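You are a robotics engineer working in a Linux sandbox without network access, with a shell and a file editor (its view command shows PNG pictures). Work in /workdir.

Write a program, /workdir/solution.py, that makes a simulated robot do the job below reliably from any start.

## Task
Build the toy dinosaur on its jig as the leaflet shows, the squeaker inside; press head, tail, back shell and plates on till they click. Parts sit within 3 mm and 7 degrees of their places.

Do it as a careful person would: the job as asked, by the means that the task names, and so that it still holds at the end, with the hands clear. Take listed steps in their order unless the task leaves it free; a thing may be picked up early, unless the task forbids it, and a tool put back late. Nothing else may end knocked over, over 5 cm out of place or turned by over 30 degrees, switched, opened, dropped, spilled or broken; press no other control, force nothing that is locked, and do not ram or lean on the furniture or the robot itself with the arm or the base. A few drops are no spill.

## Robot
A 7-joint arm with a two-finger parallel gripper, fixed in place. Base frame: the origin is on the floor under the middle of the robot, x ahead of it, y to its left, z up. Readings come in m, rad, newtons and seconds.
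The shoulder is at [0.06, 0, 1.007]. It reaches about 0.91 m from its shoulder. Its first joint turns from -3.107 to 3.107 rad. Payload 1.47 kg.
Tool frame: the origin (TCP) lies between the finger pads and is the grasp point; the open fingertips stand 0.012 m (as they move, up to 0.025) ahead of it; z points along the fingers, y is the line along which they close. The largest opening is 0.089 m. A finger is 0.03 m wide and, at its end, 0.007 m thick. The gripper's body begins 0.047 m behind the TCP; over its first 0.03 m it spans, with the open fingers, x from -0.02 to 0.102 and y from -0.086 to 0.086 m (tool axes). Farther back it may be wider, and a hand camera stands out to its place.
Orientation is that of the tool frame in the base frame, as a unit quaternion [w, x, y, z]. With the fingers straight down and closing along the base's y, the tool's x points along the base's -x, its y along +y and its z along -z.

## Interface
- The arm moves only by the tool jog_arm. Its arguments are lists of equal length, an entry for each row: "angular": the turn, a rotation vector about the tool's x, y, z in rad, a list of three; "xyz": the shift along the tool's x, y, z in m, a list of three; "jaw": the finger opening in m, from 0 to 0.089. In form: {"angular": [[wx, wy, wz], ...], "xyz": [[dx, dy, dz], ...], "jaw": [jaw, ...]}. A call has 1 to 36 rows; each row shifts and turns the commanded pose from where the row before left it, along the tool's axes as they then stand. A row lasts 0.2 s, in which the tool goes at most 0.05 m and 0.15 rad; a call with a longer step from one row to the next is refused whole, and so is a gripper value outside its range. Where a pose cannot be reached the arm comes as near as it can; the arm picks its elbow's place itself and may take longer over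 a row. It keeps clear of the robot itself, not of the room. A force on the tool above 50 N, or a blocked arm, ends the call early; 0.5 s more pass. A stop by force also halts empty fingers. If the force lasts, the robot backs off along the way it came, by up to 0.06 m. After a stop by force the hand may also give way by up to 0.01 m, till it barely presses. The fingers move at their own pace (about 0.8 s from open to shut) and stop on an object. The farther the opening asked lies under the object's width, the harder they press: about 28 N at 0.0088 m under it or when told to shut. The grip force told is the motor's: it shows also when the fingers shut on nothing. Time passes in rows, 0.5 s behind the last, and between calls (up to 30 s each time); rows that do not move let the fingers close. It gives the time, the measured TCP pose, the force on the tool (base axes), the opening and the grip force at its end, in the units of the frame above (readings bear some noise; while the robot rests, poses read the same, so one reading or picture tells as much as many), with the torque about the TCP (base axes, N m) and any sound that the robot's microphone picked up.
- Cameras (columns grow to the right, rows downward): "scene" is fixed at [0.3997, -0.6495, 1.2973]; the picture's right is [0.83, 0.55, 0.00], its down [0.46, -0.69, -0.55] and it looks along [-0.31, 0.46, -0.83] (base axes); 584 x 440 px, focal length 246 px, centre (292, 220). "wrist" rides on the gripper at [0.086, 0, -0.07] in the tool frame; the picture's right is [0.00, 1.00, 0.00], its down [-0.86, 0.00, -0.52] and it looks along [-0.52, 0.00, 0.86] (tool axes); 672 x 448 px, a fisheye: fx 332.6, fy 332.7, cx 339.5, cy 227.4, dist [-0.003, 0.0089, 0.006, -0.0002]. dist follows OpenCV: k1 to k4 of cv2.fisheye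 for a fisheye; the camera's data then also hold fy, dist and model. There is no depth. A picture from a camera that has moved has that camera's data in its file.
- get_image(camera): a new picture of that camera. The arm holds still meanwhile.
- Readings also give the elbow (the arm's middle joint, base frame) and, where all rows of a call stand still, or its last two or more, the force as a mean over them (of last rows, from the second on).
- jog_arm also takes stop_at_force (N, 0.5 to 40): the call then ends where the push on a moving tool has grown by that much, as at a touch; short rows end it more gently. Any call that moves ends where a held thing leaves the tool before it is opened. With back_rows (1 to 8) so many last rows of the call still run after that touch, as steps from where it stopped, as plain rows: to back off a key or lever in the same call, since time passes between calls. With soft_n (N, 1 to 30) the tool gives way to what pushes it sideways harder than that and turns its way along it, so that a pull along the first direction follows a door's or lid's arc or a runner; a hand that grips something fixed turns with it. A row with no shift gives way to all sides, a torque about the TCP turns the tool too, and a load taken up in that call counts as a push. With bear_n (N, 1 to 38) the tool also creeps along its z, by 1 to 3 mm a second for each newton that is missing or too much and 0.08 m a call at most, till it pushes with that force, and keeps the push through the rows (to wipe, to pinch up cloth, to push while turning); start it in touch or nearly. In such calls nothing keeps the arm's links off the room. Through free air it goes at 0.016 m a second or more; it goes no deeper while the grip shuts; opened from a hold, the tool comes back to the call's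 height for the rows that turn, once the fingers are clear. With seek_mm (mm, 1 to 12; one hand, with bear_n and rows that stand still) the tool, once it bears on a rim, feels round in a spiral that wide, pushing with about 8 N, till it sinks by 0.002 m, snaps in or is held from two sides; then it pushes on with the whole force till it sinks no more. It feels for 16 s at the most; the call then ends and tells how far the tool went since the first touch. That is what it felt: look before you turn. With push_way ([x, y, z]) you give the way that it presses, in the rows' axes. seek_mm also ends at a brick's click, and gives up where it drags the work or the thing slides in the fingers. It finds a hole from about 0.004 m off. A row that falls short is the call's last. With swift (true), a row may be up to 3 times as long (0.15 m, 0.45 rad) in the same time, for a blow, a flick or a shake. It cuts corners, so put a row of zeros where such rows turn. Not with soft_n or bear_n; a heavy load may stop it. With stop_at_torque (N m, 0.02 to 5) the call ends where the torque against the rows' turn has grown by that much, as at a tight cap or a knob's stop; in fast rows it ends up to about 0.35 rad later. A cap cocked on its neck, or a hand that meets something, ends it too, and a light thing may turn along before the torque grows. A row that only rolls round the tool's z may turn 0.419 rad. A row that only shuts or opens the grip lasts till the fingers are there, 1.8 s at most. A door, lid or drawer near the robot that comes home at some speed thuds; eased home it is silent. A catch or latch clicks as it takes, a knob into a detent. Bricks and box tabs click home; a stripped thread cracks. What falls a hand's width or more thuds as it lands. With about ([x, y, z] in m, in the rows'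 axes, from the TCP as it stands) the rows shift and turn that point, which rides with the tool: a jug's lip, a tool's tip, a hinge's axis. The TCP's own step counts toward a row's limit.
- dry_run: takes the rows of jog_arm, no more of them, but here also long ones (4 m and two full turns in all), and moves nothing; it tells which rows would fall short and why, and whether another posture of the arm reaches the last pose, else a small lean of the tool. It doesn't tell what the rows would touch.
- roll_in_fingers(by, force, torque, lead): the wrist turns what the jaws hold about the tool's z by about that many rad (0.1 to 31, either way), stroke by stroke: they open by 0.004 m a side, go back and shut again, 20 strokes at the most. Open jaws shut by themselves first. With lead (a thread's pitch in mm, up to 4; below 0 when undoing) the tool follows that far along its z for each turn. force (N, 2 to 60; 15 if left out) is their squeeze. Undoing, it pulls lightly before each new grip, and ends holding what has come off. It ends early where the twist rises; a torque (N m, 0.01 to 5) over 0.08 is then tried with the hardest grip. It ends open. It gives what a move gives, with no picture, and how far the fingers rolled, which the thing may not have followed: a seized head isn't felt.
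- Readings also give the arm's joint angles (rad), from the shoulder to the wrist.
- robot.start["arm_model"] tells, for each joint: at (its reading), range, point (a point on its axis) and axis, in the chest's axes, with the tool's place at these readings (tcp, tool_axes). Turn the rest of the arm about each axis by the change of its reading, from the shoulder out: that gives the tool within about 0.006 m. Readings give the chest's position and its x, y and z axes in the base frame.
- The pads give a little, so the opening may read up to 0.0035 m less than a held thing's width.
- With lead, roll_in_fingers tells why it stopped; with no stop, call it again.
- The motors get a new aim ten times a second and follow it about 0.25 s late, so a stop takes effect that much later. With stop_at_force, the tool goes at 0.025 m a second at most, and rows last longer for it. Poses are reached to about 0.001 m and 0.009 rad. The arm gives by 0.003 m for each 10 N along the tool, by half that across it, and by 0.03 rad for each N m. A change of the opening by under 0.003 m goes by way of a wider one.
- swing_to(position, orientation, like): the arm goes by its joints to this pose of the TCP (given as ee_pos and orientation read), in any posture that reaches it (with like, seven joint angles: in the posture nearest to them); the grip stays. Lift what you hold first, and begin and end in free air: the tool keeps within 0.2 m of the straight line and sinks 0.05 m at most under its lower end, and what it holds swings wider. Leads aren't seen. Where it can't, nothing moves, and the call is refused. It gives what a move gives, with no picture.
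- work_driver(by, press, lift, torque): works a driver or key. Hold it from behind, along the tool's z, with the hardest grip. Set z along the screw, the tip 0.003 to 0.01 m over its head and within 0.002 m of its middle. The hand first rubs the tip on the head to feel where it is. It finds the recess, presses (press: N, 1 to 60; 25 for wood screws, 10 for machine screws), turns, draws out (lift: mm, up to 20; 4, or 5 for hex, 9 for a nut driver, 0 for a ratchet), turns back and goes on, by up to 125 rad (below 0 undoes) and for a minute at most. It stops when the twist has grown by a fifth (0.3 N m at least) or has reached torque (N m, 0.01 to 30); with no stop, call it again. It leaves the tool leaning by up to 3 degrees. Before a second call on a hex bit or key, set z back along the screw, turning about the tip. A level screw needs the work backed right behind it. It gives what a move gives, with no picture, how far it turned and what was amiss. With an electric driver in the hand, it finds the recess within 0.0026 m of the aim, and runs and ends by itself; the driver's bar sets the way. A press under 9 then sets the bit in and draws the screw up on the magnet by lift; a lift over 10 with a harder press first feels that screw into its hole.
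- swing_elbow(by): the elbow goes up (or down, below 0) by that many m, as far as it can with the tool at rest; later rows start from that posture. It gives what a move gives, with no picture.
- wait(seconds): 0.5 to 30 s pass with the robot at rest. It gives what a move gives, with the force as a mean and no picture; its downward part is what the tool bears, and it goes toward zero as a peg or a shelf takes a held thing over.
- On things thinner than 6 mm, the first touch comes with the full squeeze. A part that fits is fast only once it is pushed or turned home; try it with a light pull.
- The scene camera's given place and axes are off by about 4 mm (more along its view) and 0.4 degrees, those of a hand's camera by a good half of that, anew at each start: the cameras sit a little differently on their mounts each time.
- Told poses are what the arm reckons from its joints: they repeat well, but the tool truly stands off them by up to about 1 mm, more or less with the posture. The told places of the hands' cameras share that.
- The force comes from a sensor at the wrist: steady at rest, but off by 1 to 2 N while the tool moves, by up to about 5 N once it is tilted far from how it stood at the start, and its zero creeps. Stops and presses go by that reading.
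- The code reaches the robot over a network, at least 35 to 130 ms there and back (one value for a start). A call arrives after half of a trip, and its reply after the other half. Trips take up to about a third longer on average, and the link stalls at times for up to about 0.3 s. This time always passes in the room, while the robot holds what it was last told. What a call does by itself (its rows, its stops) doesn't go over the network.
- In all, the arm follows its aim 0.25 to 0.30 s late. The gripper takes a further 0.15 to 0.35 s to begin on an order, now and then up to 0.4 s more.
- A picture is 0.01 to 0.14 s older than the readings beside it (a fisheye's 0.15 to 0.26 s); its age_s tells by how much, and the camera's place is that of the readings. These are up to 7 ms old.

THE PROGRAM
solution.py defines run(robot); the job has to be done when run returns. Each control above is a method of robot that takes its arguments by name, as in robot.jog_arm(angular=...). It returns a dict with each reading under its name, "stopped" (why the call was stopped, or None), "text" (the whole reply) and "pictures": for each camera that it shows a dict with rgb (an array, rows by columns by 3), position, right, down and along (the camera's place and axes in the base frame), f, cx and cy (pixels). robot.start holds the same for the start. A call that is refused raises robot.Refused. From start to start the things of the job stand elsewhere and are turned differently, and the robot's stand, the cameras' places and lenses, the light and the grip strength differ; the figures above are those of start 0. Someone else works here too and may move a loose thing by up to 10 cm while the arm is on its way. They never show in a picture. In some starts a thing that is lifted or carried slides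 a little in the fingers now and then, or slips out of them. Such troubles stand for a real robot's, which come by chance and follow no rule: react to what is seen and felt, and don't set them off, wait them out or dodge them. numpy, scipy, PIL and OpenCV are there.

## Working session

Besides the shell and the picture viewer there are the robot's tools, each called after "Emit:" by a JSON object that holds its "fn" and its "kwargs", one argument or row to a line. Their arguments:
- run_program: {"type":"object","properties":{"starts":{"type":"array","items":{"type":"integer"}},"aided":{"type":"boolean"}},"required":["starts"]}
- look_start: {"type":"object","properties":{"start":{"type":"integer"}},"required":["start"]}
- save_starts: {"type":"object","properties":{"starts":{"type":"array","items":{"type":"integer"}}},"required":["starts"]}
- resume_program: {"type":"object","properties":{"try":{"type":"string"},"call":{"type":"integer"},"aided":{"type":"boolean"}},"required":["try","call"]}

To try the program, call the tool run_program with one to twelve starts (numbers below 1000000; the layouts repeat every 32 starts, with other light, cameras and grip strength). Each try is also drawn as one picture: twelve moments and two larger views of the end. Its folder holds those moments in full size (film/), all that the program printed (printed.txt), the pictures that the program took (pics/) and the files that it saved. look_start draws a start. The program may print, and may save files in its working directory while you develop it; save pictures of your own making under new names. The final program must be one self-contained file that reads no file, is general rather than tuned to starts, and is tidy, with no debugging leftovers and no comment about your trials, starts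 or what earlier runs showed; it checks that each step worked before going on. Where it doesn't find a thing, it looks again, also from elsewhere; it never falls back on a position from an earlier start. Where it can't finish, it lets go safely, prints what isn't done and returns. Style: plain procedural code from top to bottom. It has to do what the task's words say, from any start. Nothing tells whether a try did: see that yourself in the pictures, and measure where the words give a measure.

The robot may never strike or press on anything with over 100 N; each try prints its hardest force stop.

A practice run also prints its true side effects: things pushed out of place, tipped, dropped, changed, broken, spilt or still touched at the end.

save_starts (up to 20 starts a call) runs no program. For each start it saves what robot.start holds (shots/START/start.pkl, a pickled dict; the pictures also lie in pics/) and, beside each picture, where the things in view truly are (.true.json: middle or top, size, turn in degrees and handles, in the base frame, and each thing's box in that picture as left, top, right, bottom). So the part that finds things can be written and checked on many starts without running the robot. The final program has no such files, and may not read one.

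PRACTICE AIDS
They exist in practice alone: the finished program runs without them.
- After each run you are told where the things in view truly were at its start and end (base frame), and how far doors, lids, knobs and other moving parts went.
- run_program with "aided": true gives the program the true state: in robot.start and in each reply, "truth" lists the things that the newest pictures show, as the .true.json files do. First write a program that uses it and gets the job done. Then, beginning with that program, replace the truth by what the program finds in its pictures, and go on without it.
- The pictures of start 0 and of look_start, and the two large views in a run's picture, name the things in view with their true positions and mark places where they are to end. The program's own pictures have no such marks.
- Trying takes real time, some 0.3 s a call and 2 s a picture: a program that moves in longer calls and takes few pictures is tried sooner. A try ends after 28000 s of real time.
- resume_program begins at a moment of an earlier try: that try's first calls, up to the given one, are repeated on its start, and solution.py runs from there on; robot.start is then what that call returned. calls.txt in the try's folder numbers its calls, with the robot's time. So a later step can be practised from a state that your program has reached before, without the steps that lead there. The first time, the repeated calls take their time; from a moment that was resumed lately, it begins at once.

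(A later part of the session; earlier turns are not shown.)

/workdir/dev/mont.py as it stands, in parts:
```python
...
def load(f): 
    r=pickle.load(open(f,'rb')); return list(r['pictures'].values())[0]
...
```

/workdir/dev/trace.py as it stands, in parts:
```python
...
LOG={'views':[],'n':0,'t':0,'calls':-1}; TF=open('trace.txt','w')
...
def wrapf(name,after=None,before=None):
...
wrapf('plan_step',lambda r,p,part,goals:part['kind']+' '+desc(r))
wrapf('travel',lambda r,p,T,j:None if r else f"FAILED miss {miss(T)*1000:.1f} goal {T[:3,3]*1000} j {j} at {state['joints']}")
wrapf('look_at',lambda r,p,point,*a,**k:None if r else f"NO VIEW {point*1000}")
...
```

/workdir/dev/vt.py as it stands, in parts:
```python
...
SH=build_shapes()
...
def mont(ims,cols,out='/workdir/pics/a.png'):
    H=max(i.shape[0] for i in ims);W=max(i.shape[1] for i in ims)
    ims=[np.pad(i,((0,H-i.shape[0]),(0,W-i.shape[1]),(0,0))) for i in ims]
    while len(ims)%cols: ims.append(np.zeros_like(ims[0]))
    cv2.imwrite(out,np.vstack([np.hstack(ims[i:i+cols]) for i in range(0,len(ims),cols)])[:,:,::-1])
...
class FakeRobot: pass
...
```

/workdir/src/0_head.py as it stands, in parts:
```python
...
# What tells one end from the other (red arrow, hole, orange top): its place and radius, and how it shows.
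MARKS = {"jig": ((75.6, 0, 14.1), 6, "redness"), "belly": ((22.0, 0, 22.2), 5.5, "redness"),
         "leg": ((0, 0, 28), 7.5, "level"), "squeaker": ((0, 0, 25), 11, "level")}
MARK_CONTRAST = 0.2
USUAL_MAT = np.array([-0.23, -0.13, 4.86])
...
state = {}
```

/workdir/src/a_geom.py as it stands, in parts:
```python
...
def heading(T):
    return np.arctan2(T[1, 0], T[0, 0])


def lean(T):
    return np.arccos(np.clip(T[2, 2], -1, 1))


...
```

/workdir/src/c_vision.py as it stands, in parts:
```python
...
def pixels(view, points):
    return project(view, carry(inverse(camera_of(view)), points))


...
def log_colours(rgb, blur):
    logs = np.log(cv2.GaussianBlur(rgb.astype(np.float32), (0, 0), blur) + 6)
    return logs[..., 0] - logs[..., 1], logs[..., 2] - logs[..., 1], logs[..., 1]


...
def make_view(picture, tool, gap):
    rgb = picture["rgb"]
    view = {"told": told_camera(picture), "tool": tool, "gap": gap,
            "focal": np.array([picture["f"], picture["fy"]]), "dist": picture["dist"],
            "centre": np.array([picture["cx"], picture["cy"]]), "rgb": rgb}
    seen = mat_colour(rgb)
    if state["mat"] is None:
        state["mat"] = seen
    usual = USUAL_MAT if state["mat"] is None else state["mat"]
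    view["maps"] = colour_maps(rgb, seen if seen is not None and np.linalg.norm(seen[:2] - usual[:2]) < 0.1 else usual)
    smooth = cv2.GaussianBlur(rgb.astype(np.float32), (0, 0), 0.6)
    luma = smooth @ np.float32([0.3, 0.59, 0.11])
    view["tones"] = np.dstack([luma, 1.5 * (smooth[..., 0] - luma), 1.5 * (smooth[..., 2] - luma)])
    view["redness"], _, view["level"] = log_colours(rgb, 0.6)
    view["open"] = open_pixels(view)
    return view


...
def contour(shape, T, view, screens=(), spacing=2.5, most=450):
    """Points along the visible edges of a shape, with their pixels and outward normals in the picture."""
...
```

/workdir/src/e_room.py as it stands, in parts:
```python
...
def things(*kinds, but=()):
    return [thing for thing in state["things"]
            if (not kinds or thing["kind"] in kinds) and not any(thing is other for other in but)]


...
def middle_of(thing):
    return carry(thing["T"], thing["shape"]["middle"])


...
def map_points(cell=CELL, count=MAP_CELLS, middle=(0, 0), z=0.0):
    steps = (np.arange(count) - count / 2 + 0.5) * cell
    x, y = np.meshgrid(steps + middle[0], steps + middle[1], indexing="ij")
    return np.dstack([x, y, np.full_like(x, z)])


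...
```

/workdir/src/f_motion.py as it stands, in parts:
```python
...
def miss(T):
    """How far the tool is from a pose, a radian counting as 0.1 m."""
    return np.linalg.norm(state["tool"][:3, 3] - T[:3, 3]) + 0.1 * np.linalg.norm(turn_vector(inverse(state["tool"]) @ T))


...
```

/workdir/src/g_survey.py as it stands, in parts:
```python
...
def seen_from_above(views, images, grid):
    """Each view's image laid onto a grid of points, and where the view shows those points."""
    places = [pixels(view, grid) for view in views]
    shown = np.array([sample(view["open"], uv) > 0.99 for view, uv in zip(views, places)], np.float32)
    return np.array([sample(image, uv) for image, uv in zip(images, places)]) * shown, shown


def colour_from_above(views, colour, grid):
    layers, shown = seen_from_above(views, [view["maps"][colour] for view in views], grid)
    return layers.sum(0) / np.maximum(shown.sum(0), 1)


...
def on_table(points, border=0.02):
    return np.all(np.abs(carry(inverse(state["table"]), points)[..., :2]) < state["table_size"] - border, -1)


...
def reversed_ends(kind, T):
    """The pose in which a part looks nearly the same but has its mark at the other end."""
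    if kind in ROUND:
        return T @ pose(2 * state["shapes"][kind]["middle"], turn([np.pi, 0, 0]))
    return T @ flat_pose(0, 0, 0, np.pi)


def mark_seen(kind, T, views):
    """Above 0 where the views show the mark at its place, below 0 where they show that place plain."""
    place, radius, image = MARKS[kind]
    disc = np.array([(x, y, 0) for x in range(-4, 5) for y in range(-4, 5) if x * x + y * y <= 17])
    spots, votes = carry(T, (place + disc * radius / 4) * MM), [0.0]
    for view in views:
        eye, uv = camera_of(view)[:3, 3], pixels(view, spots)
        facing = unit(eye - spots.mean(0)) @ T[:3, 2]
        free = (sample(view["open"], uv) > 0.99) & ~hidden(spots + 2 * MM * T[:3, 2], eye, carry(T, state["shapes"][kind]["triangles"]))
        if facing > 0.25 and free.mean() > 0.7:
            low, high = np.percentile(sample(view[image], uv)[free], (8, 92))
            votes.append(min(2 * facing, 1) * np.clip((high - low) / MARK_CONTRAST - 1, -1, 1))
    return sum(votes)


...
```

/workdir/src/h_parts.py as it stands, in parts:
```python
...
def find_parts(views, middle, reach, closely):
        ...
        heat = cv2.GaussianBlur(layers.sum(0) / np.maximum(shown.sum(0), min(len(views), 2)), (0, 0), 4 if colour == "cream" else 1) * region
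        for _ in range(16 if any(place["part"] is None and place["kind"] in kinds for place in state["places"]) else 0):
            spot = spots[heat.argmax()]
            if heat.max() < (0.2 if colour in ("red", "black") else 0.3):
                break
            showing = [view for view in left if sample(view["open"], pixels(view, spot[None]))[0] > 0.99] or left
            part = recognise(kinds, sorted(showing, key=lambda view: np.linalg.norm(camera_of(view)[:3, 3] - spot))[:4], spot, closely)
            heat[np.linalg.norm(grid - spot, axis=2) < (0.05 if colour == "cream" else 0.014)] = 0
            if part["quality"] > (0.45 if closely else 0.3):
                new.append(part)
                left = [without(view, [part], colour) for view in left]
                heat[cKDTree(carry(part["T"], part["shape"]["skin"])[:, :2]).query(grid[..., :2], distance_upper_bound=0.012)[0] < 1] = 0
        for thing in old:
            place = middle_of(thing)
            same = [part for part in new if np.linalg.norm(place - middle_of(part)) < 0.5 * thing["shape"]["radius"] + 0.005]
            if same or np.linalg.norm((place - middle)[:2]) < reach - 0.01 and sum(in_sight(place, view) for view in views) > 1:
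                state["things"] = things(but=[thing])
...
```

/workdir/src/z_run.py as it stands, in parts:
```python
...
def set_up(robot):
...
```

```bash
cd /workdir && cat >> dev/vt.py <<'E'
_LOGS={}
def runlog(tag):
    f=glob.glob(f'/workdir/runs/{tag}/log.pkl')[-1] if '_' in str(tag) else sorted(glob.glob(f'/workdir/runs/*_start{tag}/log.pkl'))[-1]
    L=pickle.load(open(f,'rb')); r=FakeRobot(); r.start=L['start']
    global build_shapes
    keep=build_shapes; build_shapes=lambda: SH
    set_up(r); build_shapes=keep
    state.update(L['table']); state['calibrated']=True
    return L
def getview(L,n,restore=True):
    v=L['views'][n]; p=dict(v['picture'],rgb=cv2.imdecode(v['picture']['rgb'],1))
    if restore:
        state['mount_fix']=v['mount_fix']; state['things']=[dict(t,shape=SH[t['kind']],views=[]) for t in v['things']]
        state.update(tool=v['tool'],gap=v['gap'],joints=v['joints'])
    w=make_view(p,v['tool'],v['gap']); w['truth']=v.get('truth'); w['n']=n; return w
def crop(view,point,half=50,z=4,items=()):
    c=pixels(view,np.array([point],float))[0]; lo=np.round(c-half)
    im=cv2.warpAffine(view['rgb'],np.float32([[z,0,-lo[0]*z],[0,z,-lo[1]*z]]),(int(2*half*z),)*2,flags=cv2.INTER_CUBIC)
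    for s,T in items:
        l=contour(s,T,view,[o for o in items if o[1] is not T],spacing=2.5)
        for p,o in zip((l['uv']-lo)*z,l['outline']): cv2.circle(im,(int(round(p[0])),int(round(p[1]))),1,(255,255,0) if o else (255,0,255),-1)
    im=np.ascontiguousarray(im[::-1,::-1]); cv2.putText(im,str(view.get('n','')),(4,16),0,0.55,(255,255,255),1)
    return im
def brief(t): return None if not t else f"{t['kind']} {(middle_of(t)*1000).round(1)} q{t['quality']:.2f} L{np.degrees(lean(t['T'])):.0f} h{np.degrees(heading(t['T'])):.0f}{'' if t['sure'] else ' UNSURE'}"
E
cat > dev/t1.py <<'E'
exec(open('/workdir/dev/vt.py').read())
L=runlog(12); ims=[]
for n,p in ((48,(.636,-.399,.752)),(49,(.636,-.399,.752)),(55,(.652,-.416,.752)),(56,(.652,-.416,.752)),(57,(.652,-.416,.752)),(59,(.46,-.145,.82)),(60,(.46,-.145,.807)),(62,(.46,-.145,.807))):
    v=getview(L,n); ims.append(crop(v,p,40,4))
mont(ims,4)
v=getview(L,12)
for t in things(): print(brief(t),t['likeness'].get('belly'))
E
python3 dev/t1.py
```

```text
leaflet [ 794.  -199.8  870.7] q0.73 L0 h-79 UNSURE None
tray [470.6 153.7 747. ] q0.94 L0 h92 UNSURE None
board [ 459.3 -406.5  749.2] q0.79 L0 h-90 UNSURE None
jig [ 459.1 -145.3  749.4] q0.74 L0 h90 UNSURE None
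squeaker [ 636.4 -399.8  752.6] q0.82 L0 h0 UNSURE None
belly [311.4 175.8 759. ] q0.79 L0 h80 UNSURE 0.7903112173080444
belly [264.5 465.1 759. ] q0.87 L0 h10 UNSURE 0.8737395405769348
small plate [ 473.8 -465.2  760.5] q0.68 L0 h0 UNSURE None
small plate [ 518.2 -405.2  772.5] q0.68 L0 h90 UNSURE None
small plate [ 500.8 -591.8  754.5] q0.63 L0 h120 UNSURE None
back [484.1 254.5 768.2] q1.09 L0 h20 UNSURE None
head [319.3 -79.2 754.9] q0.98 L0 h-170 UNSURE None
tail [635.3 152.2 753. ] q0.84 L0 h-100 UNSURE None
leg [ 334. -137.  754.] q0.75 L0 h0 UNSURE None
leg [ 415.  -414.2  762.6] q0.74 L17 h180 UNSURE None
medium plate [ 552.2 -258.6  757.1] q0.83 L0 h88 None
small plate [ 620.1 -210.7  753.9] q0.77 L0 h53 None
leg [ 542.6 -316.8  759.5] q0.82 L0 h-87 None
leg [ 602.2 -275.5  753.7] q0.83 L1 h-88 None
```

View /workdir/pics/a.png

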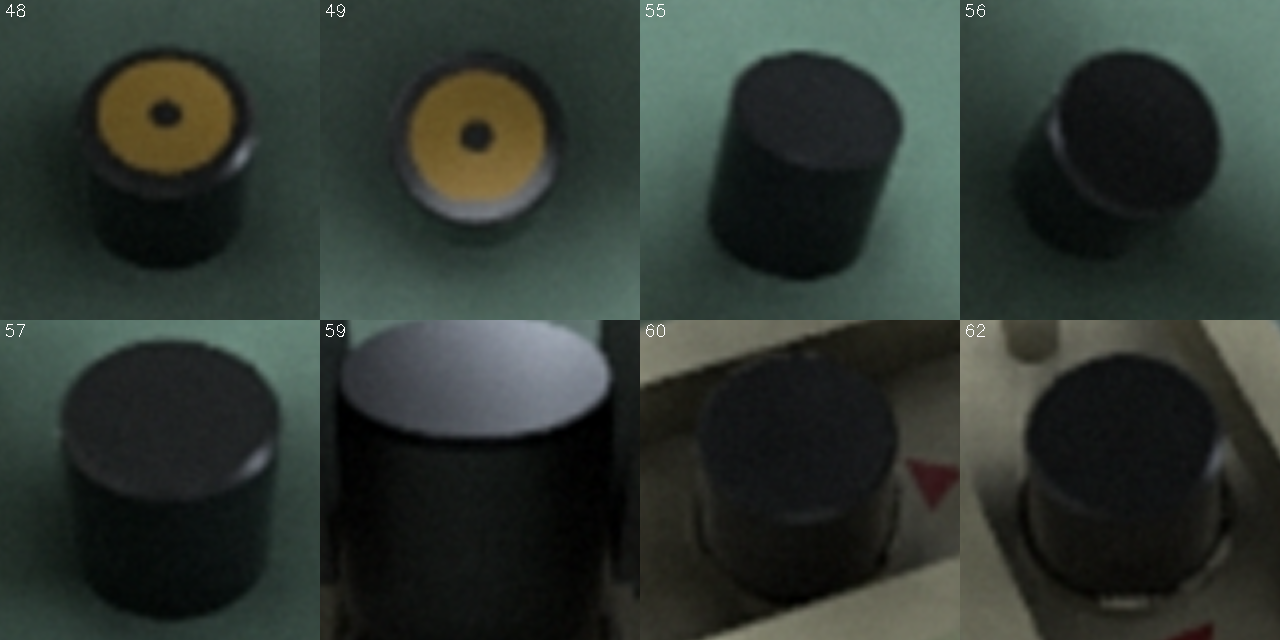

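```bash
cd /workdir && cat > dev/t2.py <<'E'
exec(open('/workdir/dev/vt.py').read())
L=runlog(12); print(L['table']['table'][:3,3],np.degrees(heading(L['table']['table'])),L['table']['table_size'])
V=[getview(L,n) for n in range(5)]; getview(L,12)
grid=map_points(0.004,400,(0.45,-0.1),0.74)
lay,sh=seen_from_above(V,[v['rgb'].astype(np.float32)[...,c] for v in V for c in (0,)],grid)
im=np.dstack([ (lambda r:r[0].sum(0)/np.maximum(r[1].sum(0),1))(seen_from_above(V,[v['rgb'].astype(np.float32)[...,c] for v in V],grid)) for c in range(3)]).astype(np.uint8)
m=(colour_from_above(V,'mat',grid)*255).astype(np.uint8); m=np.dstack([m]*3)
t=on_table(grid,0).astype(np.uint8); e=(t-cv2.erode(t,np.ones((3,3))))>0; im[e]=(255,0,0); m[e]=(255,0,0)
ims=[im[::-1,::-1],m[::-1,::-1]]
a=[]
for n,p in ((9,(.603,-.276,.768)),(10,(.603,-.276,.768)),(11,(.603,-.276,.768)),(16,(.544,-.316,.774)),(17,(.544,-.316,.774)),(23,(.337,-.137,.768)),(24,(.337,-.137,.768)),(30,(.416,-.412,.774)),(31,(.416,-.412,.774))):
    a.append(crop(getview(L,n),p,33,2))
ims.append(np.vstack([np.hstack(a[i:i+3]) for i in (0,3,6)]))
mont(ims,3)
E
python3 dev/t2.py
```

```text
[ 0.6625 -0.1475  0.74  ] -1.4033418597069752e-14 [0.415 0.595]
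```

View /workdir/pics/a.png

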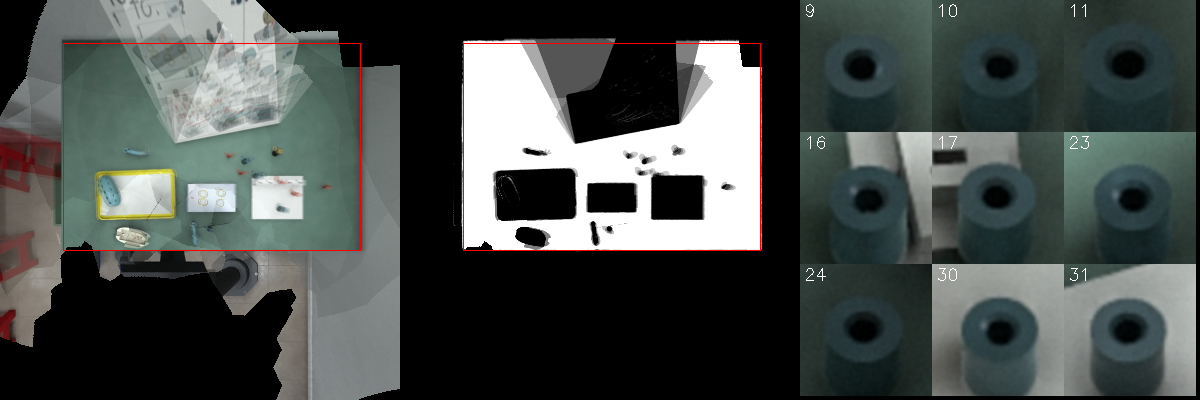

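```bash
cd /workdir && python3 - <<'E'
def sub(p,a,b):
    s=open(p).read(); assert s.count(a)==1,(p,a,s.count(a)); open(p,'w').write(s.replace(a,b))
sub('src/0_head.py','''MARKS = {"jig": ((75.6, 0, 14.1), 6, "redness"), "belly": ((22.0, 0, 22.2), 5.5, "redness"),
         "leg": ((0, 0, 28), 7.5, "level"), "squeaker": ((0, 0, 25), 11, "level")}
MARK_CONTRAST = 0.2''','''MARKS = {"jig": ((75.6, 0, 14.1), 6, "warmth"), "belly": ((22.0, 0, 22.2), 5.5, "warmth"),
         "leg": ((0, 0, 28), 7.5, "darkness"), "squeaker": ((0, 0, 25), 12, "warmth")}
MARK_CONTRAST = 0.25''')
sub('src/c_vision.py','''    view["redness"], _, view["level"] = log_colours(rgb, 0.6)
''','''    red, blue, level = log_colours(rgb, 0.6)
    view["warmth"], view["darkness"] = red - blue, -level
''')
sub('src/g_survey.py','(8, 92))','(30, 92))')
sub('src/h_parts.py','''if part["quality"] > (0.45 if closely else 0.3):''','''if part["quality"] > (0.45 if closely else 0.3) and on_table(middle_of(part), 0):''')
sub('dev/trace.py','''wrapf('travel',lambda r,p,T,j:None if r else f"FAILED miss {miss(T)*1000:.1f} goal {T[:3,3]*1000} j {j} at {state['joints']}")''','''wrapf('travel',lambda r,p,T,j:None if r else 'NOROUTE' if LOG['calls']==p else f"FAILED miss {miss(T)*1000:.1f} goal {T[:3,3]*1000} j {j} at {state['joints']}",lambda *a:LOG['calls'])''')
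E
cat > dev/ed.py <<'E'
def sub(p,a,b):
    p='/workdir/'+(p if '/' in p else 'src/'+p); s=open(p).read(); assert s.count(a)==1,(p,a,s.count(a)); open(p,'w').write(s.replace(a,b))
E
cat > dev/t3.py <<'E'
exec(open('/workdir/dev/vt.py').read())
L=runlog(12)
for ns,p,k in (((48,49),(.635,-.3986,.752),'squeaker'),((55,56),(.651,-.416,.752),'squeaker'),((9,10),(.6023,-.2755,.754),'leg'),((30,31),(.415,-.412,.759),'leg'),((5,6,7,8),(.459,-.145,.75),'jig'),((0,1,2,3,4),(.459,-.145,.75),'jig'),((41,42),(.312,.175,.759),'belly')):
    V=[getview(L,n) for n in ns]; getview(L,max(ns[-1]+1,10))
    t=min(things(k),key=lambda t:np.linalg.norm(middle_of(t)-p))
    print(k,[round(float(mark_seen(k,t['T'],[v])),2) for v in V],[round(float(mark_seen(k,reversed_ends(k,t['T']),[v])),2) for v in V])
E
python3 dev/t3.py; ./mk.sh dev/trace.py
```

```text
squeaker [1.0, 1.0] [0.0, 0.0]
squeaker [-0.85, -0.81] [0.0, 0.0]
leg [1.0, 1.0] [0.0, 0.0]
leg [1.0, 1.0] [0.0, 0.0]
jig [1.0, 1.0, 1.0, 0.94] [-0.98, -0.98, -0.96, -0.98]
jig [0.16, 0.0, 0.3, -0.13, 0.0] [-0.96, 0.0, -0.95, -0.98, 0.0]
belly [1.0, 1.0] [-0.91, -0.97]
1943 solution.py
```

Emit:
{"fn": "run_program", "kwargs": {
  "starts": [0,1,3,4,5,8,13,18,24,25,28,29],
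  "aided": true
}}

```text
start 0: the program ran to its end; ended at 933 s after 701 calls; force stops 0; side effects: none; picture: runs/022_start0/film.png
truly, at the start (base frame, m): figure jig middle [0.41, -0.195, 0.75], turned -90.0 degrees; cream belly shell middle [0.378, 0.177, 0.763], turned -81.0 degrees; dinosaur leg middle [0.54, -0.151, 0.754], turned 140.0 degrees; dinosaur leg middle [0.293, -0.297, 0.754], turned -76.0 degrees; dinosaur leg middle [0.583, -0.644, 0.754], turned -153.0 degrees; dinosaur leg middle [0.254, -0.251, 0.754], turned 8.0 degrees; black squeaker middle [0.442, -0.589, 0.752], turned 140.0 degrees; dinosaur head middle [0.291, -0.127, 0.755], turned -153.0 degrees; dinosaur tail middle [0.254, 0.135, 0.755], turned 116.0 degrees; teal back shell middle [0.46, 0.187, 0.765], turned -87.0 degrees; small red back plate middle [0.493, -0.255, 0.754], turned -90.0 degrees; medium red back plate middle [0.492, -0.303, 0.758], turned -144.0 degrees; large red back plate middle [0.468, -0.455, 0.769], turned -90.0 degrees; medium red back plate middle [0.619, -0.431, 0.758], turned -116.0 degrees; small red back plate middle [0.565, -0.57, 0.754], turned -137.0 degrees; white parts board middle [0.41, -0.455, 0.749], turned -90.0 degrees
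truly, at the end (base frame, m): figure jig middle [0.41, -0.195, 0.75], turned -90.0 degrees; cream belly shell middle [0.41, -0.196, 0.791], turned -90.0 degrees; dinosaur leg middle [0.391, -0.229, 0.768], turned 166.0 degrees; dinosaur leg middle [0.429, -0.229, 0.768], turned -53.0 degrees; dinosaur head middle [0.41, -0.123, 0.809], turned -89.0 degrees; dinosaur tail middle [0.41, -0.271, 0.809], turned -90.0 degrees; teal back shell middle [0.41, -0.196, 0.824], turned -90.0 degrees; small red back plate middle [0.41, -0.152, 0.847], turned 91.0 degrees; medium red back plate middle [0.41, -0.219, 0.853], turned 90.0 degrees; large red back plate middle [0.41, -0.196, 0.858], turned -89.0 degrees; medium red back plate middle [0.41, -0.173, 0.853], turned 89.0 degrees; small red back plate middle [0.41, -0.24, 0.847], turned -91.0 degrees; dinosaur leaflet middle [0.69, -0.146, 0.873], turned -93.0 degrees; white parts board middle [0.41, -0.455, 0.749], turned -90.0 degrees
The dinosaur is built.

start 1: the program ran to its end; ended at 2054 s after 1190 calls; force stops 0; side effects: none; picture: runs/022_start1/film.png
truly, at the start (base frame, m): figure jig middle [0.534, 0.187, 0.75], turned -45.0 degrees; cream belly shell middle [0.263, 0.52, 0.763], turned -177.0 degrees; dinosaur leg middle [0.63, 0.322, 0.754], turned 19.0 degrees; dinosaur leg middle [0.758, 0.219, 0.754], turned 110.0 degrees; dinosaur leg middle [0.472, 0.118, 0.754], turned 139.0 degrees; dinosaur leg middle [0.785, 0.064, 0.757], turned -125.0 degrees; black squeaker middle [0.48, 0.023, 0.752], turned 19.0 degrees; dinosaur head middle [0.359, 0.44, 0.759], turned -18.0 degrees; dinosaur tail middle [0.452, 0.33, 0.759], turned -88.0 degrees; teal back shell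 middle [0.284, 0.234, 0.761], turned 105.0 degrees; medium red back plate middle [0.626, 0.379, 0.758], turned -176.0 degrees; medium red back plate middle [0.761, -0.133, 0.745], turned 45.0 degrees; tray of dinosaur shells middle [0.355, 0.389, 0.747], turned -46.0 degrees
truly, at the end (base frame, m): figure jig middle [0.534, 0.187, 0.75], turned -45.0 degrees; cream belly shell middle [0.509, 0.218, 0.791], turned -42.0 degrees; dinosaur leg middle [0.544, 0.15, 0.768], turned 68.0 degrees; dinosaur leg middle [0.571, 0.177, 0.768], turned 107.0 degrees; dinosaur leg middle [0.499, 0.201, 0.768], turned 30.0 degrees; black squeaker middle [0.509, 0.218, 0.806], turned 73.0 degrees; dinosaur head middle [0.093, 0.461, 0.755], turned -106.0 degrees; dinosaur tail middle [0.507, 0.028, 0.755], turned 15.0 degrees; teal back shell middle [0.284, 0.234, 0.761], turned 105.0 degrees; small red back plate middle [0.658, 0.127, 0.754], turned -113.0 degrees; medium red back plate middle [0.626, 0.379, 0.758], turned -176.0 degrees; large red back plate middle [0.757, 0.036, 0.769], turned -44.0 degrees; medium red back plate middle [0.761, -0.133, 0.745], turned 45.0 degrees; small red back plate middle [0.885, -0.057, 0.754], turned 46.0 degrees; white parts board middle [0.717, -0.006, 0.749], turned -44.0 degrees
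Not done, not in place: head, tail, back, small plate, medium plate, large plate, medium plate, small plate

start 3: the program ran to its end; ended at 776 s after 414 calls; force stops 0; side effects: dino leg on the floor; picture: runs/022_start3/film.png
truly, at the start (base frame, m): figure jig middle [0.363, 0.291, 0.75], turned 133.0 degrees; cream belly shell middle [0.055, 0.568, 0.763], turned -108.0 degrees; dinosaur leg middle [0.528, 0.099, 0.76], turned -33.0 degrees; dinosaur leg middle [0.56, 0.353, 0.754], turned -42.0 degrees; dinosaur leg middle [0.387, 0.39, 0.754], turned 125.0 degrees; dinosaur leg middle [0.469, 0.341, 0.754], turned -69.0 degrees; black squeaker middle [0.746, 0.005, 0.752], turned -165.0 degrees; dinosaur head middle [0.455, 0.509, 0.755], turned 98.0 degrees; dinosaur tail middle [0.365, 0.565, 0.755], turned -94.0 degrees; teal back shell middle [0.272, 0.663, 0.761], turned 115.0 degrees; small red back plate middle [0.496, 0.309, 0.754], turned -148.0 degrees; medium red back plate middle [0.639, 0.374, 0.758], turned -109.0 degrees; large red back plate middle [0.617, 0.186, 0.769], turned -45.0 degrees; medium red back plate middle [0.776, 0.095, 0.758], turned 177.0 degrees; small red back plate middle [0.582, -0.043, 0.747], turned -110.0 degrees; white parts board middle [0.576, 0.145, 0.749], turned -45.0 degrees
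truly, at the end (base frame, m): figure jig middle [0.363, 0.291, 0.75], turned 133.0 degrees; cream belly shell middle [0.055, 0.568, 0.763], turned -108.0 degrees; dinosaur leg middle [0.353, 0.328, 0.768], turned -7.0 degrees; dinosaur leg middle [0.398, 0.276, 0.768], turned 109.0 degrees; dinosaur leg middle [0.374, 0.255, 0.768], turned -73.0 degrees; black squeaker middle [0.746, 0.005, 0.752], turned -165.0 degrees; dinosaur head middle [0.455, 0.509, 0.755], turned 98.0 degrees; dinosaur tail middle [0.365, 0.565, 0.755], turned -94.0 degrees; teal back shell middle [0.272, 0.663, 0.761], turned 115.0 degrees; small red back plate middle [0.496, 0.309, 0.754], turned -148.0 degrees; medium red back plate middle [0.639, 0.374, 0.758], turned -109.0 degrees; large red back plate middle [0.617, 0.186, 0.769], turned -45.0 degrees; medium red back plate middle [0.776, 0.095, 0.758], turned 177.0 degrees; small red back plate middle [0.582, -0.043, 0.747], turned -110.0 degrees; tray of dinosaur shells middle [0.148, 0.543, 0.747], turned -63.0 degrees
Not done, not in place: leg, belly, squeaker, head, tail, back, small plate, medium plate, large plate, medium plate, small plate

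start 4: the program ran to its end; ended at 950 s after 677 calls; force stops 0; side effects: none; picture: runs/022_start4/film.png
truly, at the start (base frame, m): figure jig middle [0.389, -0.254, 0.75], turned -178.0 degrees; cream belly shell middle [0.339, 0.047, 0.763], turned -100.0 degrees; dinosaur leg middle [0.573, -0.17, 0.754], turned 138.0 degrees; dinosaur leg middle [0.381, -0.347, 0.754], turned -139.0 degrees; dinosaur leg middle [0.359, -0.617, 0.754], turned 142.0 degrees; dinosaur leg middle [0.556, -0.499, 0.757], turned -52.0 degrees; black squeaker middle [0.425, -0.46, 0.758], turned -89.0 degrees; dinosaur head middle [0.476, -0.023, 0.759], turned 60.0 degrees; dinosaur tail middle [0.583, -0.034, 0.755], turned -89.0 degrees; teal back shell middle [0.484, 0.109, 0.765], turned -107.0 degrees; small red back plate middle [0.579, -0.226, 0.754], turned -67.0 degrees; medium red back plate middle [0.636, -0.414, 0.758], turned -163.0 degrees; large red back plate middle [0.518, -0.505, 0.769], turned -90.0 degrees; medium red back plate middle [0.456, -0.5, 0.764], turned 32.0 degrees; small red back plate middle [0.638, -0.626, 0.754], turned 153.0 degrees; tray of dinosaur shells middle [0.428, 0.057, 0.747], turned -104.0 degrees
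truly, at the end (base frame, m): figure jig middle [0.389, -0.254, 0.75], turned -178.0 degrees; cream belly shell middle [0.389, -0.254, 0.791], turned -178.0 degrees; dinosaur leg middle [0.356, -0.274, 0.768], turned -53.0 degrees; dinosaur head middle [0.462, -0.252, 0.809], turned -178.0 degrees; dinosaur tail middle [0.314, -0.256, 0.809], turned -178.0 degrees; teal back shell middle [0.39, -0.254, 0.824], turned -178.0 degrees; small red back plate middle [0.346, -0.255, 0.847], turned -178.0 degrees; medium red back plate middle [0.413, -0.253, 0.853], turned 1.0 degrees; large red back plate middle [0.39, -0.254, 0.856], turned -1.0 degrees; medium red back plate middle [0.367, -0.255, 0.853], turned 1.0 degrees; small red back plate middle [0.434, -0.253, 0.847], turned 2.0 degrees; white parts board middle [0.46, -0.505, 0.749], turned -90.0 degrees
The dinosaur is built.

start 5: the program ran to its end; ended at 894 s after 418 calls; force stops 0; side effects: none; picture: runs/022_start5/film.png
truly, at the start (base frame, m): figure jig middle [0.428, 0.293, 0.75], turned -45.0 degrees; cream belly shell middle [0.174, 0.387, 0.763], turned -106.0 degrees; dinosaur leg middle [0.707, 0.218, 0.754], turned 106.0 degrees; dinosaur leg middle [0.652, 0.271, 0.754], turned 137.0 degrees; dinosaur leg middle [0.491, 0.369, 0.754], turned 95.0 degrees; dinosaur leg middle [0.552, 0.331, 0.754], turned 31.0 degrees; black squeaker middle [0.67, 0.192, 0.755], turned 36.0 degrees; dinosaur head middle [0.35, 0.161, 0.755], turned 156.0 degrees; dinosaur tail middle [0.269, 0.235, 0.755], turned 99.0 degrees; teal back shell middle [0.177, 0.568, 0.765], turned -43.0 degrees; small red back plate middle [0.524, 0.213, 0.754], turned -119.0 degrees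; medium red back plate middle [0.58, 0.267, 0.758], turned 107.0 degrees; large red back plate middle [0.653, 0.15, 0.769], turned -45.0 degrees; medium red back plate middle [0.713, -0.021, 0.758], turned 138.0 degrees; small red back plate middle [0.88, 0.093, 0.754], turned -80.0 degrees; white parts board middle [0.612, 0.109, 0.749], turned -45.0 degrees
truly, at the end (base frame, m): figure jig middle [0.428, 0.293, 0.75], turned -45.0 degrees; cream belly shell middle [0.428, 0.293, 0.791], turned -45.0 degrees; dinosaur leg middle [0.466, 0.283, 0.768], turned 21.0 degrees; black squeaker middle [0.675, 0.187, 0.752], turned -108.0 degrees; dinosaur head middle [0.35, 0.161, 0.755], turned 156.0 degrees; dinosaur tail middle [0.269, 0.235, 0.755], turned 99.0 degrees; teal back shell middle [0.177, 0.568, 0.765], turned -43.0 degrees; small red back plate middle [0.524, 0.213, 0.754], turned -119.0 degrees; medium red back plate middle [0.58, 0.267, 0.758], turned 107.0 degrees; large red back plate middle [0.653, 0.15, 0.769], turned -45.0 degrees; medium red back plate middle [0.713, -0.021, 0.758], turned 138.0 degrees; small red back plate middle [0.88, 0.093, 0.754], turned -80.0 degrees; tray of dinosaur shells middle [0.199, 0.494, 0.747], turned -40.0 degrees
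Not done, not in place: squeaker, head, tail, back, small plate, medium plate, large plate, medium plate, small plate

start 8: the program ran to its end; ended at 1026 s after 701 calls; force stops 0; side effects: none; picture: runs/022_start8/film.png
truly, at the start (base frame, m): figure jig middle [0.527, 0.307, 0.75], turned -87.0 degrees; cream belly shell middle [0.375, 0.219, 0.759], turned 142.0 degrees; dinosaur leg middle [0.635, -0.015, 0.751], turned -46.0 degrees; dinosaur leg middle [0.879, 0.005, 0.754], turned -51.0 degrees; dinosaur leg middle [0.551, 0.067, 0.751], turned 135.0 degrees; dinosaur leg middle [0.506, 0.101, 0.754], turned 4.0 degrees; black squeaker middle [0.649, -0.061, 0.752], turned -49.0 degrees; dinosaur head middle [0.274, 0.319, 0.755], turned 176.0 degrees; dinosaur tail middle [0.49, 0.551, 0.755], turned 150.0 degrees; teal back shell middle [0.211, 0.575, 0.765], turned 84.0 degrees; small red back plate middle [0.724, 0.267, 0.754], turned 33.0 degrees; medium red back plate middle [0.67, 0.367, 0.758], turned -77.0 degrees; small red back plate middle [0.852, 0.168, 0.754], turned -67.0 degrees; tray of dinosaur shells middle [0.271, 0.54, 0.747], turned -42.0 degrees
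truly, at the end (base frame, m): figure jig middle [0.527, 0.307, 0.75], turned -87.0 degrees; dinosaur leg middle [0.51, 0.273, 0.768], turned -15.0 degrees; dinosaur head middle [0.523, 0.38, 0.809], turned -87.0 degrees; dinosaur tail middle [0.531, 0.233, 0.809], turned -87.0 degrees; teal back shell middle [0.527, 0.308, 0.824], turned 93.0 degrees; small red back plate middle [0.728, 0.345, 0.745], turned -140.0 degrees; medium red back plate middle [0.528, 0.285, 0.853], turned -87.0 degrees; large red back plate middle [0.527, 0.308, 0.856], turned -87.0 degrees; medium red back plate middle [0.526, 0.331, 0.853], turned -88.0 degrees; small red back plate middle [0.529, 0.263, 0.846], turned -87.0 degrees; white parts board middle [0.682, 0.109, 0.749], turned -45.0 degrees
Not done, not in place: small plate
In place, but no click was heard: small plate

start 13: the program ran to its end; ended at 1056 s after 740 calls; force stops 0; side effects: none; picture: runs/022_start13/film.png
truly, at the start (base frame, m): figure jig middle [0.485, 0.182, 0.75], turned 41.0 degrees; cream belly shell middle [0.393, 0.291, 0.762], turned 80.0 degrees; dinosaur leg middle [0.577, 0.079, 0.757], turned -26.0 degrees; dinosaur leg middle [0.767, 0.01, 0.76], turned 109.0 degrees; dinosaur leg middle [0.635, 0.312, 0.754], turned 33.0 degrees; dinosaur leg middle [0.645, 0.23, 0.754], turned 45.0 degrees; black squeaker middle [0.828, 0.118, 0.752], turned -176.0 degrees; dinosaur head middle [0.37, 0.431, 0.759], turned 72.0 degrees; dinosaur tail middle [0.215, 0.371, 0.755], turned -128.0 degrees; teal back shell middle [0.559, 0.451, 0.761], turned 139.0 degrees; small red back plate middle [0.777, 0.27, 0.754], turned 108.0 degrees; medium red back plate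 middle [0.573, 0.297, 0.758], turned -76.0 degrees; large red back plate middle [0.759, 0.115, 0.769], turned -45.0 degrees; medium red back plate middle [0.566, 0.038, 0.758], turned 2.0 degrees; small red back plate middle [0.826, -0.027, 0.754], turned 40.0 degrees; white parts board middle [0.718, 0.074, 0.749], turned -45.0 degrees
truly, at the end (base frame, m): figure jig middle [0.485, 0.182, 0.75], turned 41.0 degrees; cream belly shell middle [0.486, 0.183, 0.791], turned 41.0 degrees; dinosaur leg middle [0.45, 0.172, 0.768], turned 26.0 degrees; dinosaur leg middle [0.498, 0.219, 0.768], turned 58.0 degrees; black squeaker middle [0.486, 0.183, 0.806], turned 134.0 degrees; dinosaur head middle [0.431, 0.135, 0.809], turned 42.0 degrees; dinosaur tail middle [0.139, 0.443, 0.755], turned -100.0 degrees; teal back shell middle [0.559, 0.451, 0.761], turned 139.0 degrees; small red back plate middle [0.777, 0.27, 0.754], turned 108.0 degrees; medium red back plate middle [0.573, 0.297, 0.758], turned -76.0 degrees; large red back plate middle [0.759, 0.115, 0.769], turned -45.0 degrees; medium red back plate middle [0.566, 0.038, 0.758], turned 2.0 degrees; small red back plate middle [0.826, -0.027, 0.754], turned 40.0 degrees; tray of dinosaur shells middle [0.329, 0.463, 0.747], turned -45.0 degrees
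Not done, not in place: tail, back, small plate, medium plate, large plate, medium plate, small plate

start 18: the program ran to its end; ended at 1053 s after 773 calls; force stops 0; side effects: none; picture: runs/022_start18/film.png
truly, at the start (base frame, m): figure jig middle [0.448, 0.079, 0.75], turned 3.0 degrees; cream belly shell middle [0.297, 0.378, 0.762], turned -118.0 degrees; dinosaur leg middle [0.289, 0.022, 0.754], turned -151.0 degrees; dinosaur leg middle [0.581, -0.38, 0.754], turned 41.0 degrees; dinosaur leg middle [0.299, 0.104, 0.754], turned 97.0 degrees; dinosaur leg middle [0.268, -0.176, 0.754], turned 167.0 degrees; black squeaker middle [0.351, -0.042, 0.752], turned 139.0 degrees; dinosaur head middle [0.47, 0.411, 0.759], turned 55.0 degrees; dinosaur tail middle [0.252, 0.246, 0.755], turned 59.0 degrees; teal back shell middle [0.658, 0.45, 0.761], turned 124.0 degrees; small red back plate middle [0.48, -0.09, 0.745], turned 33.0 degrees; medium red back plate middle [0.637, -0.239, 0.758], turned -98.0 degrees; large red back plate middle [0.468, -0.205, 0.769], turned -90.0 degrees; medium red back plate middle [0.513, -0.292, 0.745], turned 119.0 degrees; small red back plate middle [0.538, -0.411, 0.754], turned 103.0 degrees; white parts board middle [0.41, -0.205, 0.749], turned -90.0 degrees
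truly, at the end (base frame, m): figure jig middle [0.448, 0.079, 0.75], turned 4.0 degrees; cream belly shell middle [0.449, 0.079, 0.791], turned 4.0 degrees; dinosaur leg middle [0.481, 0.1, 0.768], turned 139.0 degrees; dinosaur leg middle [0.414, 0.092, 0.768], turned -135.0 degrees; dinosaur head middle [0.377, 0.074, 0.809], turned 5.0 degrees; dinosaur tail middle [0.524, 0.083, 0.809], turned 4.0 degrees; teal back shell middle [0.449, 0.079, 0.824], turned 4.0 degrees; small red back plate middle [0.405, 0.076, 0.847], turned -176.0 degrees; medium red back plate middle [0.426, 0.077, 0.853], turned 5.0 degrees; large red back plate middle [0.449, 0.079, 0.856], turned 4.0 degrees; medium red back plate middle [0.472, 0.08, 0.853], turned 6.0 degrees; small red back plate middle [0.493, 0.081, 0.847], turned 2.0 degrees; dinosaur leaflet middle [0.741, 0.09, 0.873], turned -92.0 degrees; tray of dinosaur shells middle [0.41, 0.345, 0.747], turned -90.0 degrees
The dinosaur is built.

start 24: the program ran to its end; ended at 964 s after 676 calls; force stops 0; side effects: none; picture: runs/022_start24/film.png
truly, at the start (base frame, m): figure jig middle [0.446, 0.275, 0.75], turned 42.0 degrees; cream belly shell middle [0.113, 0.545, 0.763], turned 61.0 degrees; dinosaur leg middle [0.405, 0.097, 0.754], turned -135.0 degrees; dinosaur leg middle [0.641, 0.26, 0.754], turned 22.0 degrees; dinosaur leg middle [0.695, -0.034, 0.757], turned -87.0 degrees; dinosaur leg middle [0.444, 0.134, 0.754], turned -160.0 degrees; black squeaker middle [0.545, 0.201, 0.752], turned 166.0 degrees; dinosaur head middle [0.182, 0.459, 0.759], turned -164.0 degrees; dinosaur tail middle [0.232, 0.302, 0.755], turned -56.0 degrees; teal back shell middle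 [0.4, 0.538, 0.761], turned -47.0 degrees; small red back plate middle [0.839, 0.201, 0.754], turned 16.0 degrees; medium red back plate middle [0.521, 0.161, 0.758], turned -149.0 degrees; large red back plate middle [0.688, 0.115, 0.769], turned -45.0 degrees; medium red back plate middle [0.891, 0.061, 0.758], turned 154.0 degrees; small red back plate middle [0.781, 0.025, 0.754], turned -164.0 degrees; tray of dinosaur shells middle [0.226, 0.463, 0.747], turned -42.0 degrees
truly, at the end (base frame, m): figure jig middle [0.446, 0.275, 0.75], turned 42.0 degrees; cream belly shell middle [0.446, 0.275, 0.791], turned 42.0 degrees; dinosaur leg middle [0.459, 0.311, 0.768], turned -108.0 degrees; dinosaur head middle [0.392, 0.226, 0.809], turned 42.0 degrees; dinosaur tail middle [0.502, 0.325, 0.809], turned 41.0 degrees; teal back shell middle [0.446, 0.275, 0.824], turned -138.0 degrees; small red back plate middle [0.413, 0.245, 0.847], turned 41.0 degrees; medium red back plate middle [0.463, 0.29, 0.853], turned -138.0 degrees; large red back plate middle [0.446, 0.275, 0.856], turned 43.0 degrees; medium red back plate middle [0.429, 0.259, 0.853], turned -137.0 degrees; small red back plate middle [0.478, 0.304, 0.847], turned 42.0 degrees
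The dinosaur is built.

start 25: the program ran to its end; ended at 898 s after 655 calls; force stops 0; side effects: none; picture: runs/022_start25/film.png
truly, at the start (base frame, m): figure jig middle [0.499, 0.293, 0.75], turned -45.0 degrees; cream belly shell middle [0.178, 0.402, 0.759], turned -79.0 degrees; dinosaur leg middle [0.771, 0.003, 0.754], turned 77.0 degrees; dinosaur leg middle [0.423, 0.162, 0.754], turned -84.0 degrees; dinosaur leg middle [0.626, -0.006, 0.751], turned -37.0 degrees; dinosaur leg middle [0.561, 0.385, 0.754], turned 87.0 degrees; black squeaker middle [0.659, 0.253, 0.752], turned -47.0 degrees; dinosaur head middle [0.333, 0.25, 0.755], turned -151.0 degrees; dinosaur tail middle [0.445, 0.715, 0.755], turned 121.0 degrees; teal back shell middle [0.274, 0.542, 0.765], turned -174.0 degrees; small red back plate middle [0.634, 0.099, 0.76], turned 11.0 degrees; medium red back plate middle [0.614, 0.339, 0.758], turned -101.0 degrees; large red back plate middle [0.723, 0.15, 0.769], turned -45.0 degrees; medium red back plate middle [0.886, -0.054, 0.758], turned -142.0 degrees; small red back plate middle [0.851, 0.051, 0.754], turned -11.0 degrees; white parts board middle [0.682, 0.109, 0.749], turned -45.0 degrees
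truly, at the end (base frame, m): figure jig middle [0.499, 0.293, 0.75], turned -45.0 degrees; dinosaur leg middle [0.509, 0.256, 0.768], turned 132.0 degrees; dinosaur head middle [0.447, 0.345, 0.809], turned -45.0 degrees; dinosaur tail middle [0.552, 0.241, 0.809], turned -45.0 degrees; teal back shell middle [0.499, 0.294, 0.824], turned 135.0 degrees; small red back plate middle [0.468, 0.325, 0.847], turned 136.0 degrees; medium red back plate middle [0.515, 0.278, 0.853], turned -45.0 degrees; large red back plate middle [0.499, 0.294, 0.856], turned -45.0 degrees; medium red back plate middle [0.482, 0.31, 0.853], turned 134.0 degrees; small red back plate middle [0.53, 0.263, 0.847], turned 136.0 degrees; white parts board middle [0.682, 0.109, 0.749], turned -45.0 degrees
In place, but no click was heard: small plate

start 28: the program ran to its end; ended at 1039 s after 702 calls; force stops 0; side effects: none; picture: runs/022_start28/film.png
truly, at the start (base frame, m): figure jig middle [0.421, 0.16, 0.75], turned -171.0 degrees; cream belly shell middle [0.14, 0.482, 0.763], turned 47.0 degrees; dinosaur leg middle [0.533, 0.079, 0.754], turned 49.0 degrees; dinosaur leg middle [0.652, 0.271, 0.754], turned 46.0 degrees; dinosaur leg middle [0.763, -0.015, 0.76], turned 48.0 degrees; dinosaur leg middle [0.704, -0.045, 0.76], turned 6.0 degrees; black squeaker middle [0.671, 0.223, 0.752], turned 103.0 degrees; dinosaur head middle [0.245, 0.334, 0.759], turned -63.0 degrees; dinosaur tail middle [0.587, 0.326, 0.755], turned -68.0 degrees; teal back shell middle [0.265, 0.507, 0.765], turned -70.0 degrees; small red back plate middle [0.857, 0.164, 0.754], turned 178.0 degrees; medium red back plate middle [0.725, 0.173, 0.745], turned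 -100.0 degrees; large red back plate middle [0.723, 0.08, 0.769], turned -45.0 degrees; medium red back plate middle [0.777, 0.026, 0.766], turned -45.0 degrees; small red back plate middle [0.899, 0.119, 0.754], turned 91.0 degrees; white parts board middle [0.682, 0.039, 0.749], turned -45.0 degrees
truly, at the end (base frame, m): figure jig middle [0.421, 0.16, 0.75], turned -171.0 degrees; cream belly shell middle [0.42, 0.161, 0.791], turned -171.0 degrees; dinosaur leg middle [0.452, 0.182, 0.768], turned 51.0 degrees; dinosaur leg middle [0.384, 0.174, 0.768], turned 102.0 degrees; dinosaur head middle [0.492, 0.172, 0.809], turned -171.0 degrees; dinosaur tail middle [0.346, 0.148, 0.809], turned -170.0 degrees; teal back shell middle [0.42, 0.161, 0.824], turned -171.0 degrees; small red back plate middle [0.464, 0.168, 0.847], turned 11.0 degrees; medium red back plate middle [0.512, 0.347, 0.745], turned 93.0 degrees; large red back plate middle [0.42, 0.161, 0.856], turned 9.0 degrees; medium red back plate middle [0.398, 0.157, 0.853], turned 11.0 degrees; small red back plate middle [0.377, 0.154, 0.847], turned -171.0 degrees; white parts board middle [0.682, 0.039, 0.749], turned -45.0 degrees
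Not done, not in place: medium plate
In place, but no click was heard: small plate

start 29: the program ran to its end; ended at 2009 s after 865 calls; force stops 0; side effects: none; picture: runs/022_start29/film.png
truly, at the start (base frame, m): figure jig middle [0.525, -0.266, 0.75], turned -171.0 degrees; cream belly shell middle [0.394, 0.253, 0.763], turned -102.0 degrees; dinosaur leg middle [0.381, -0.537, 0.76], turned -21.0 degrees; dinosaur leg middle [0.351, -0.456, 0.754], turned 16.0 degrees; dinosaur leg middle [0.4, -0.448, 0.76], turned 138.0 degrees; dinosaur leg middle [0.576, -0.682, 0.754], turned 131.0 degrees; black squeaker middle [0.295, -0.241, 0.752], turned -126.0 degrees; dinosaur head middle [0.537, 0.105, 0.759], turned 67.0 degrees; dinosaur tail middle [0.308, 0.008, 0.755], turned -4.0 degrees; teal back shell middle [0.505, 0.23, 0.766], turned -175.0 degrees; small red back plate middle [0.35, -0.251, 0.754], turned 80.0 degrees; medium red back plate middle [0.571, -0.336, 0.745], turned -96.0 degrees; large red back plate middle [0.518, -0.455, 0.769], turned -90.0 degrees; medium red back plate middle [0.583, -0.43, 0.758], turned 24.0 degrees; small red back plate middle [0.66, -0.595, 0.754], turned 109.0 degrees; white parts board middle [0.46, -0.455, 0.749], turned -90.0 degrees
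truly, at the end (base frame, m): figure jig middle [0.525, -0.266, 0.75], turned -171.0 degrees; cream belly shell middle [0.441, -0.102, 0.759], turned 160.0 degrees; dinosaur leg middle [0.488, -0.253, 0.768], turned -12.0 degrees; dinosaur leg middle [0.494, -0.29, 0.768], turned 41.0 degrees; dinosaur leg middle [0.556, -0.245, 0.768], turned 169.0 degrees; dinosaur leg middle [0.561, -0.276, 0.768], turned 90.0 degrees; black squeaker middle [0.442, -0.102, 0.774], turned 162.0 degrees; dinosaur head middle [0.508, -0.127, 0.774], turned 159.0 degrees; dinosaur tail middle [0.295, 0.03, 0.749], turned -49.0 degrees; teal back shell middle [0.505, 0.23, 0.766], turned -175.0 degrees; medium red back plate middle [0.571, -0.336, 0.745], turned -96.0 degrees; large red back plate middle [0.518, -0.455, 0.769], turned -90.0 degrees; medium red back plate middle [0.583, -0.43, 0.758], turned 24.0 degrees; small red back plate middle [0.66, -0.595, 0.754], turned 109.0 degrees; tray of dinosaur shells middle [0.476, 0.122, 0.747], turned -88.0 degrees
Not done, not in place: head, tail, back, small plate, medium plate, large plate, medium plate, small plate
```

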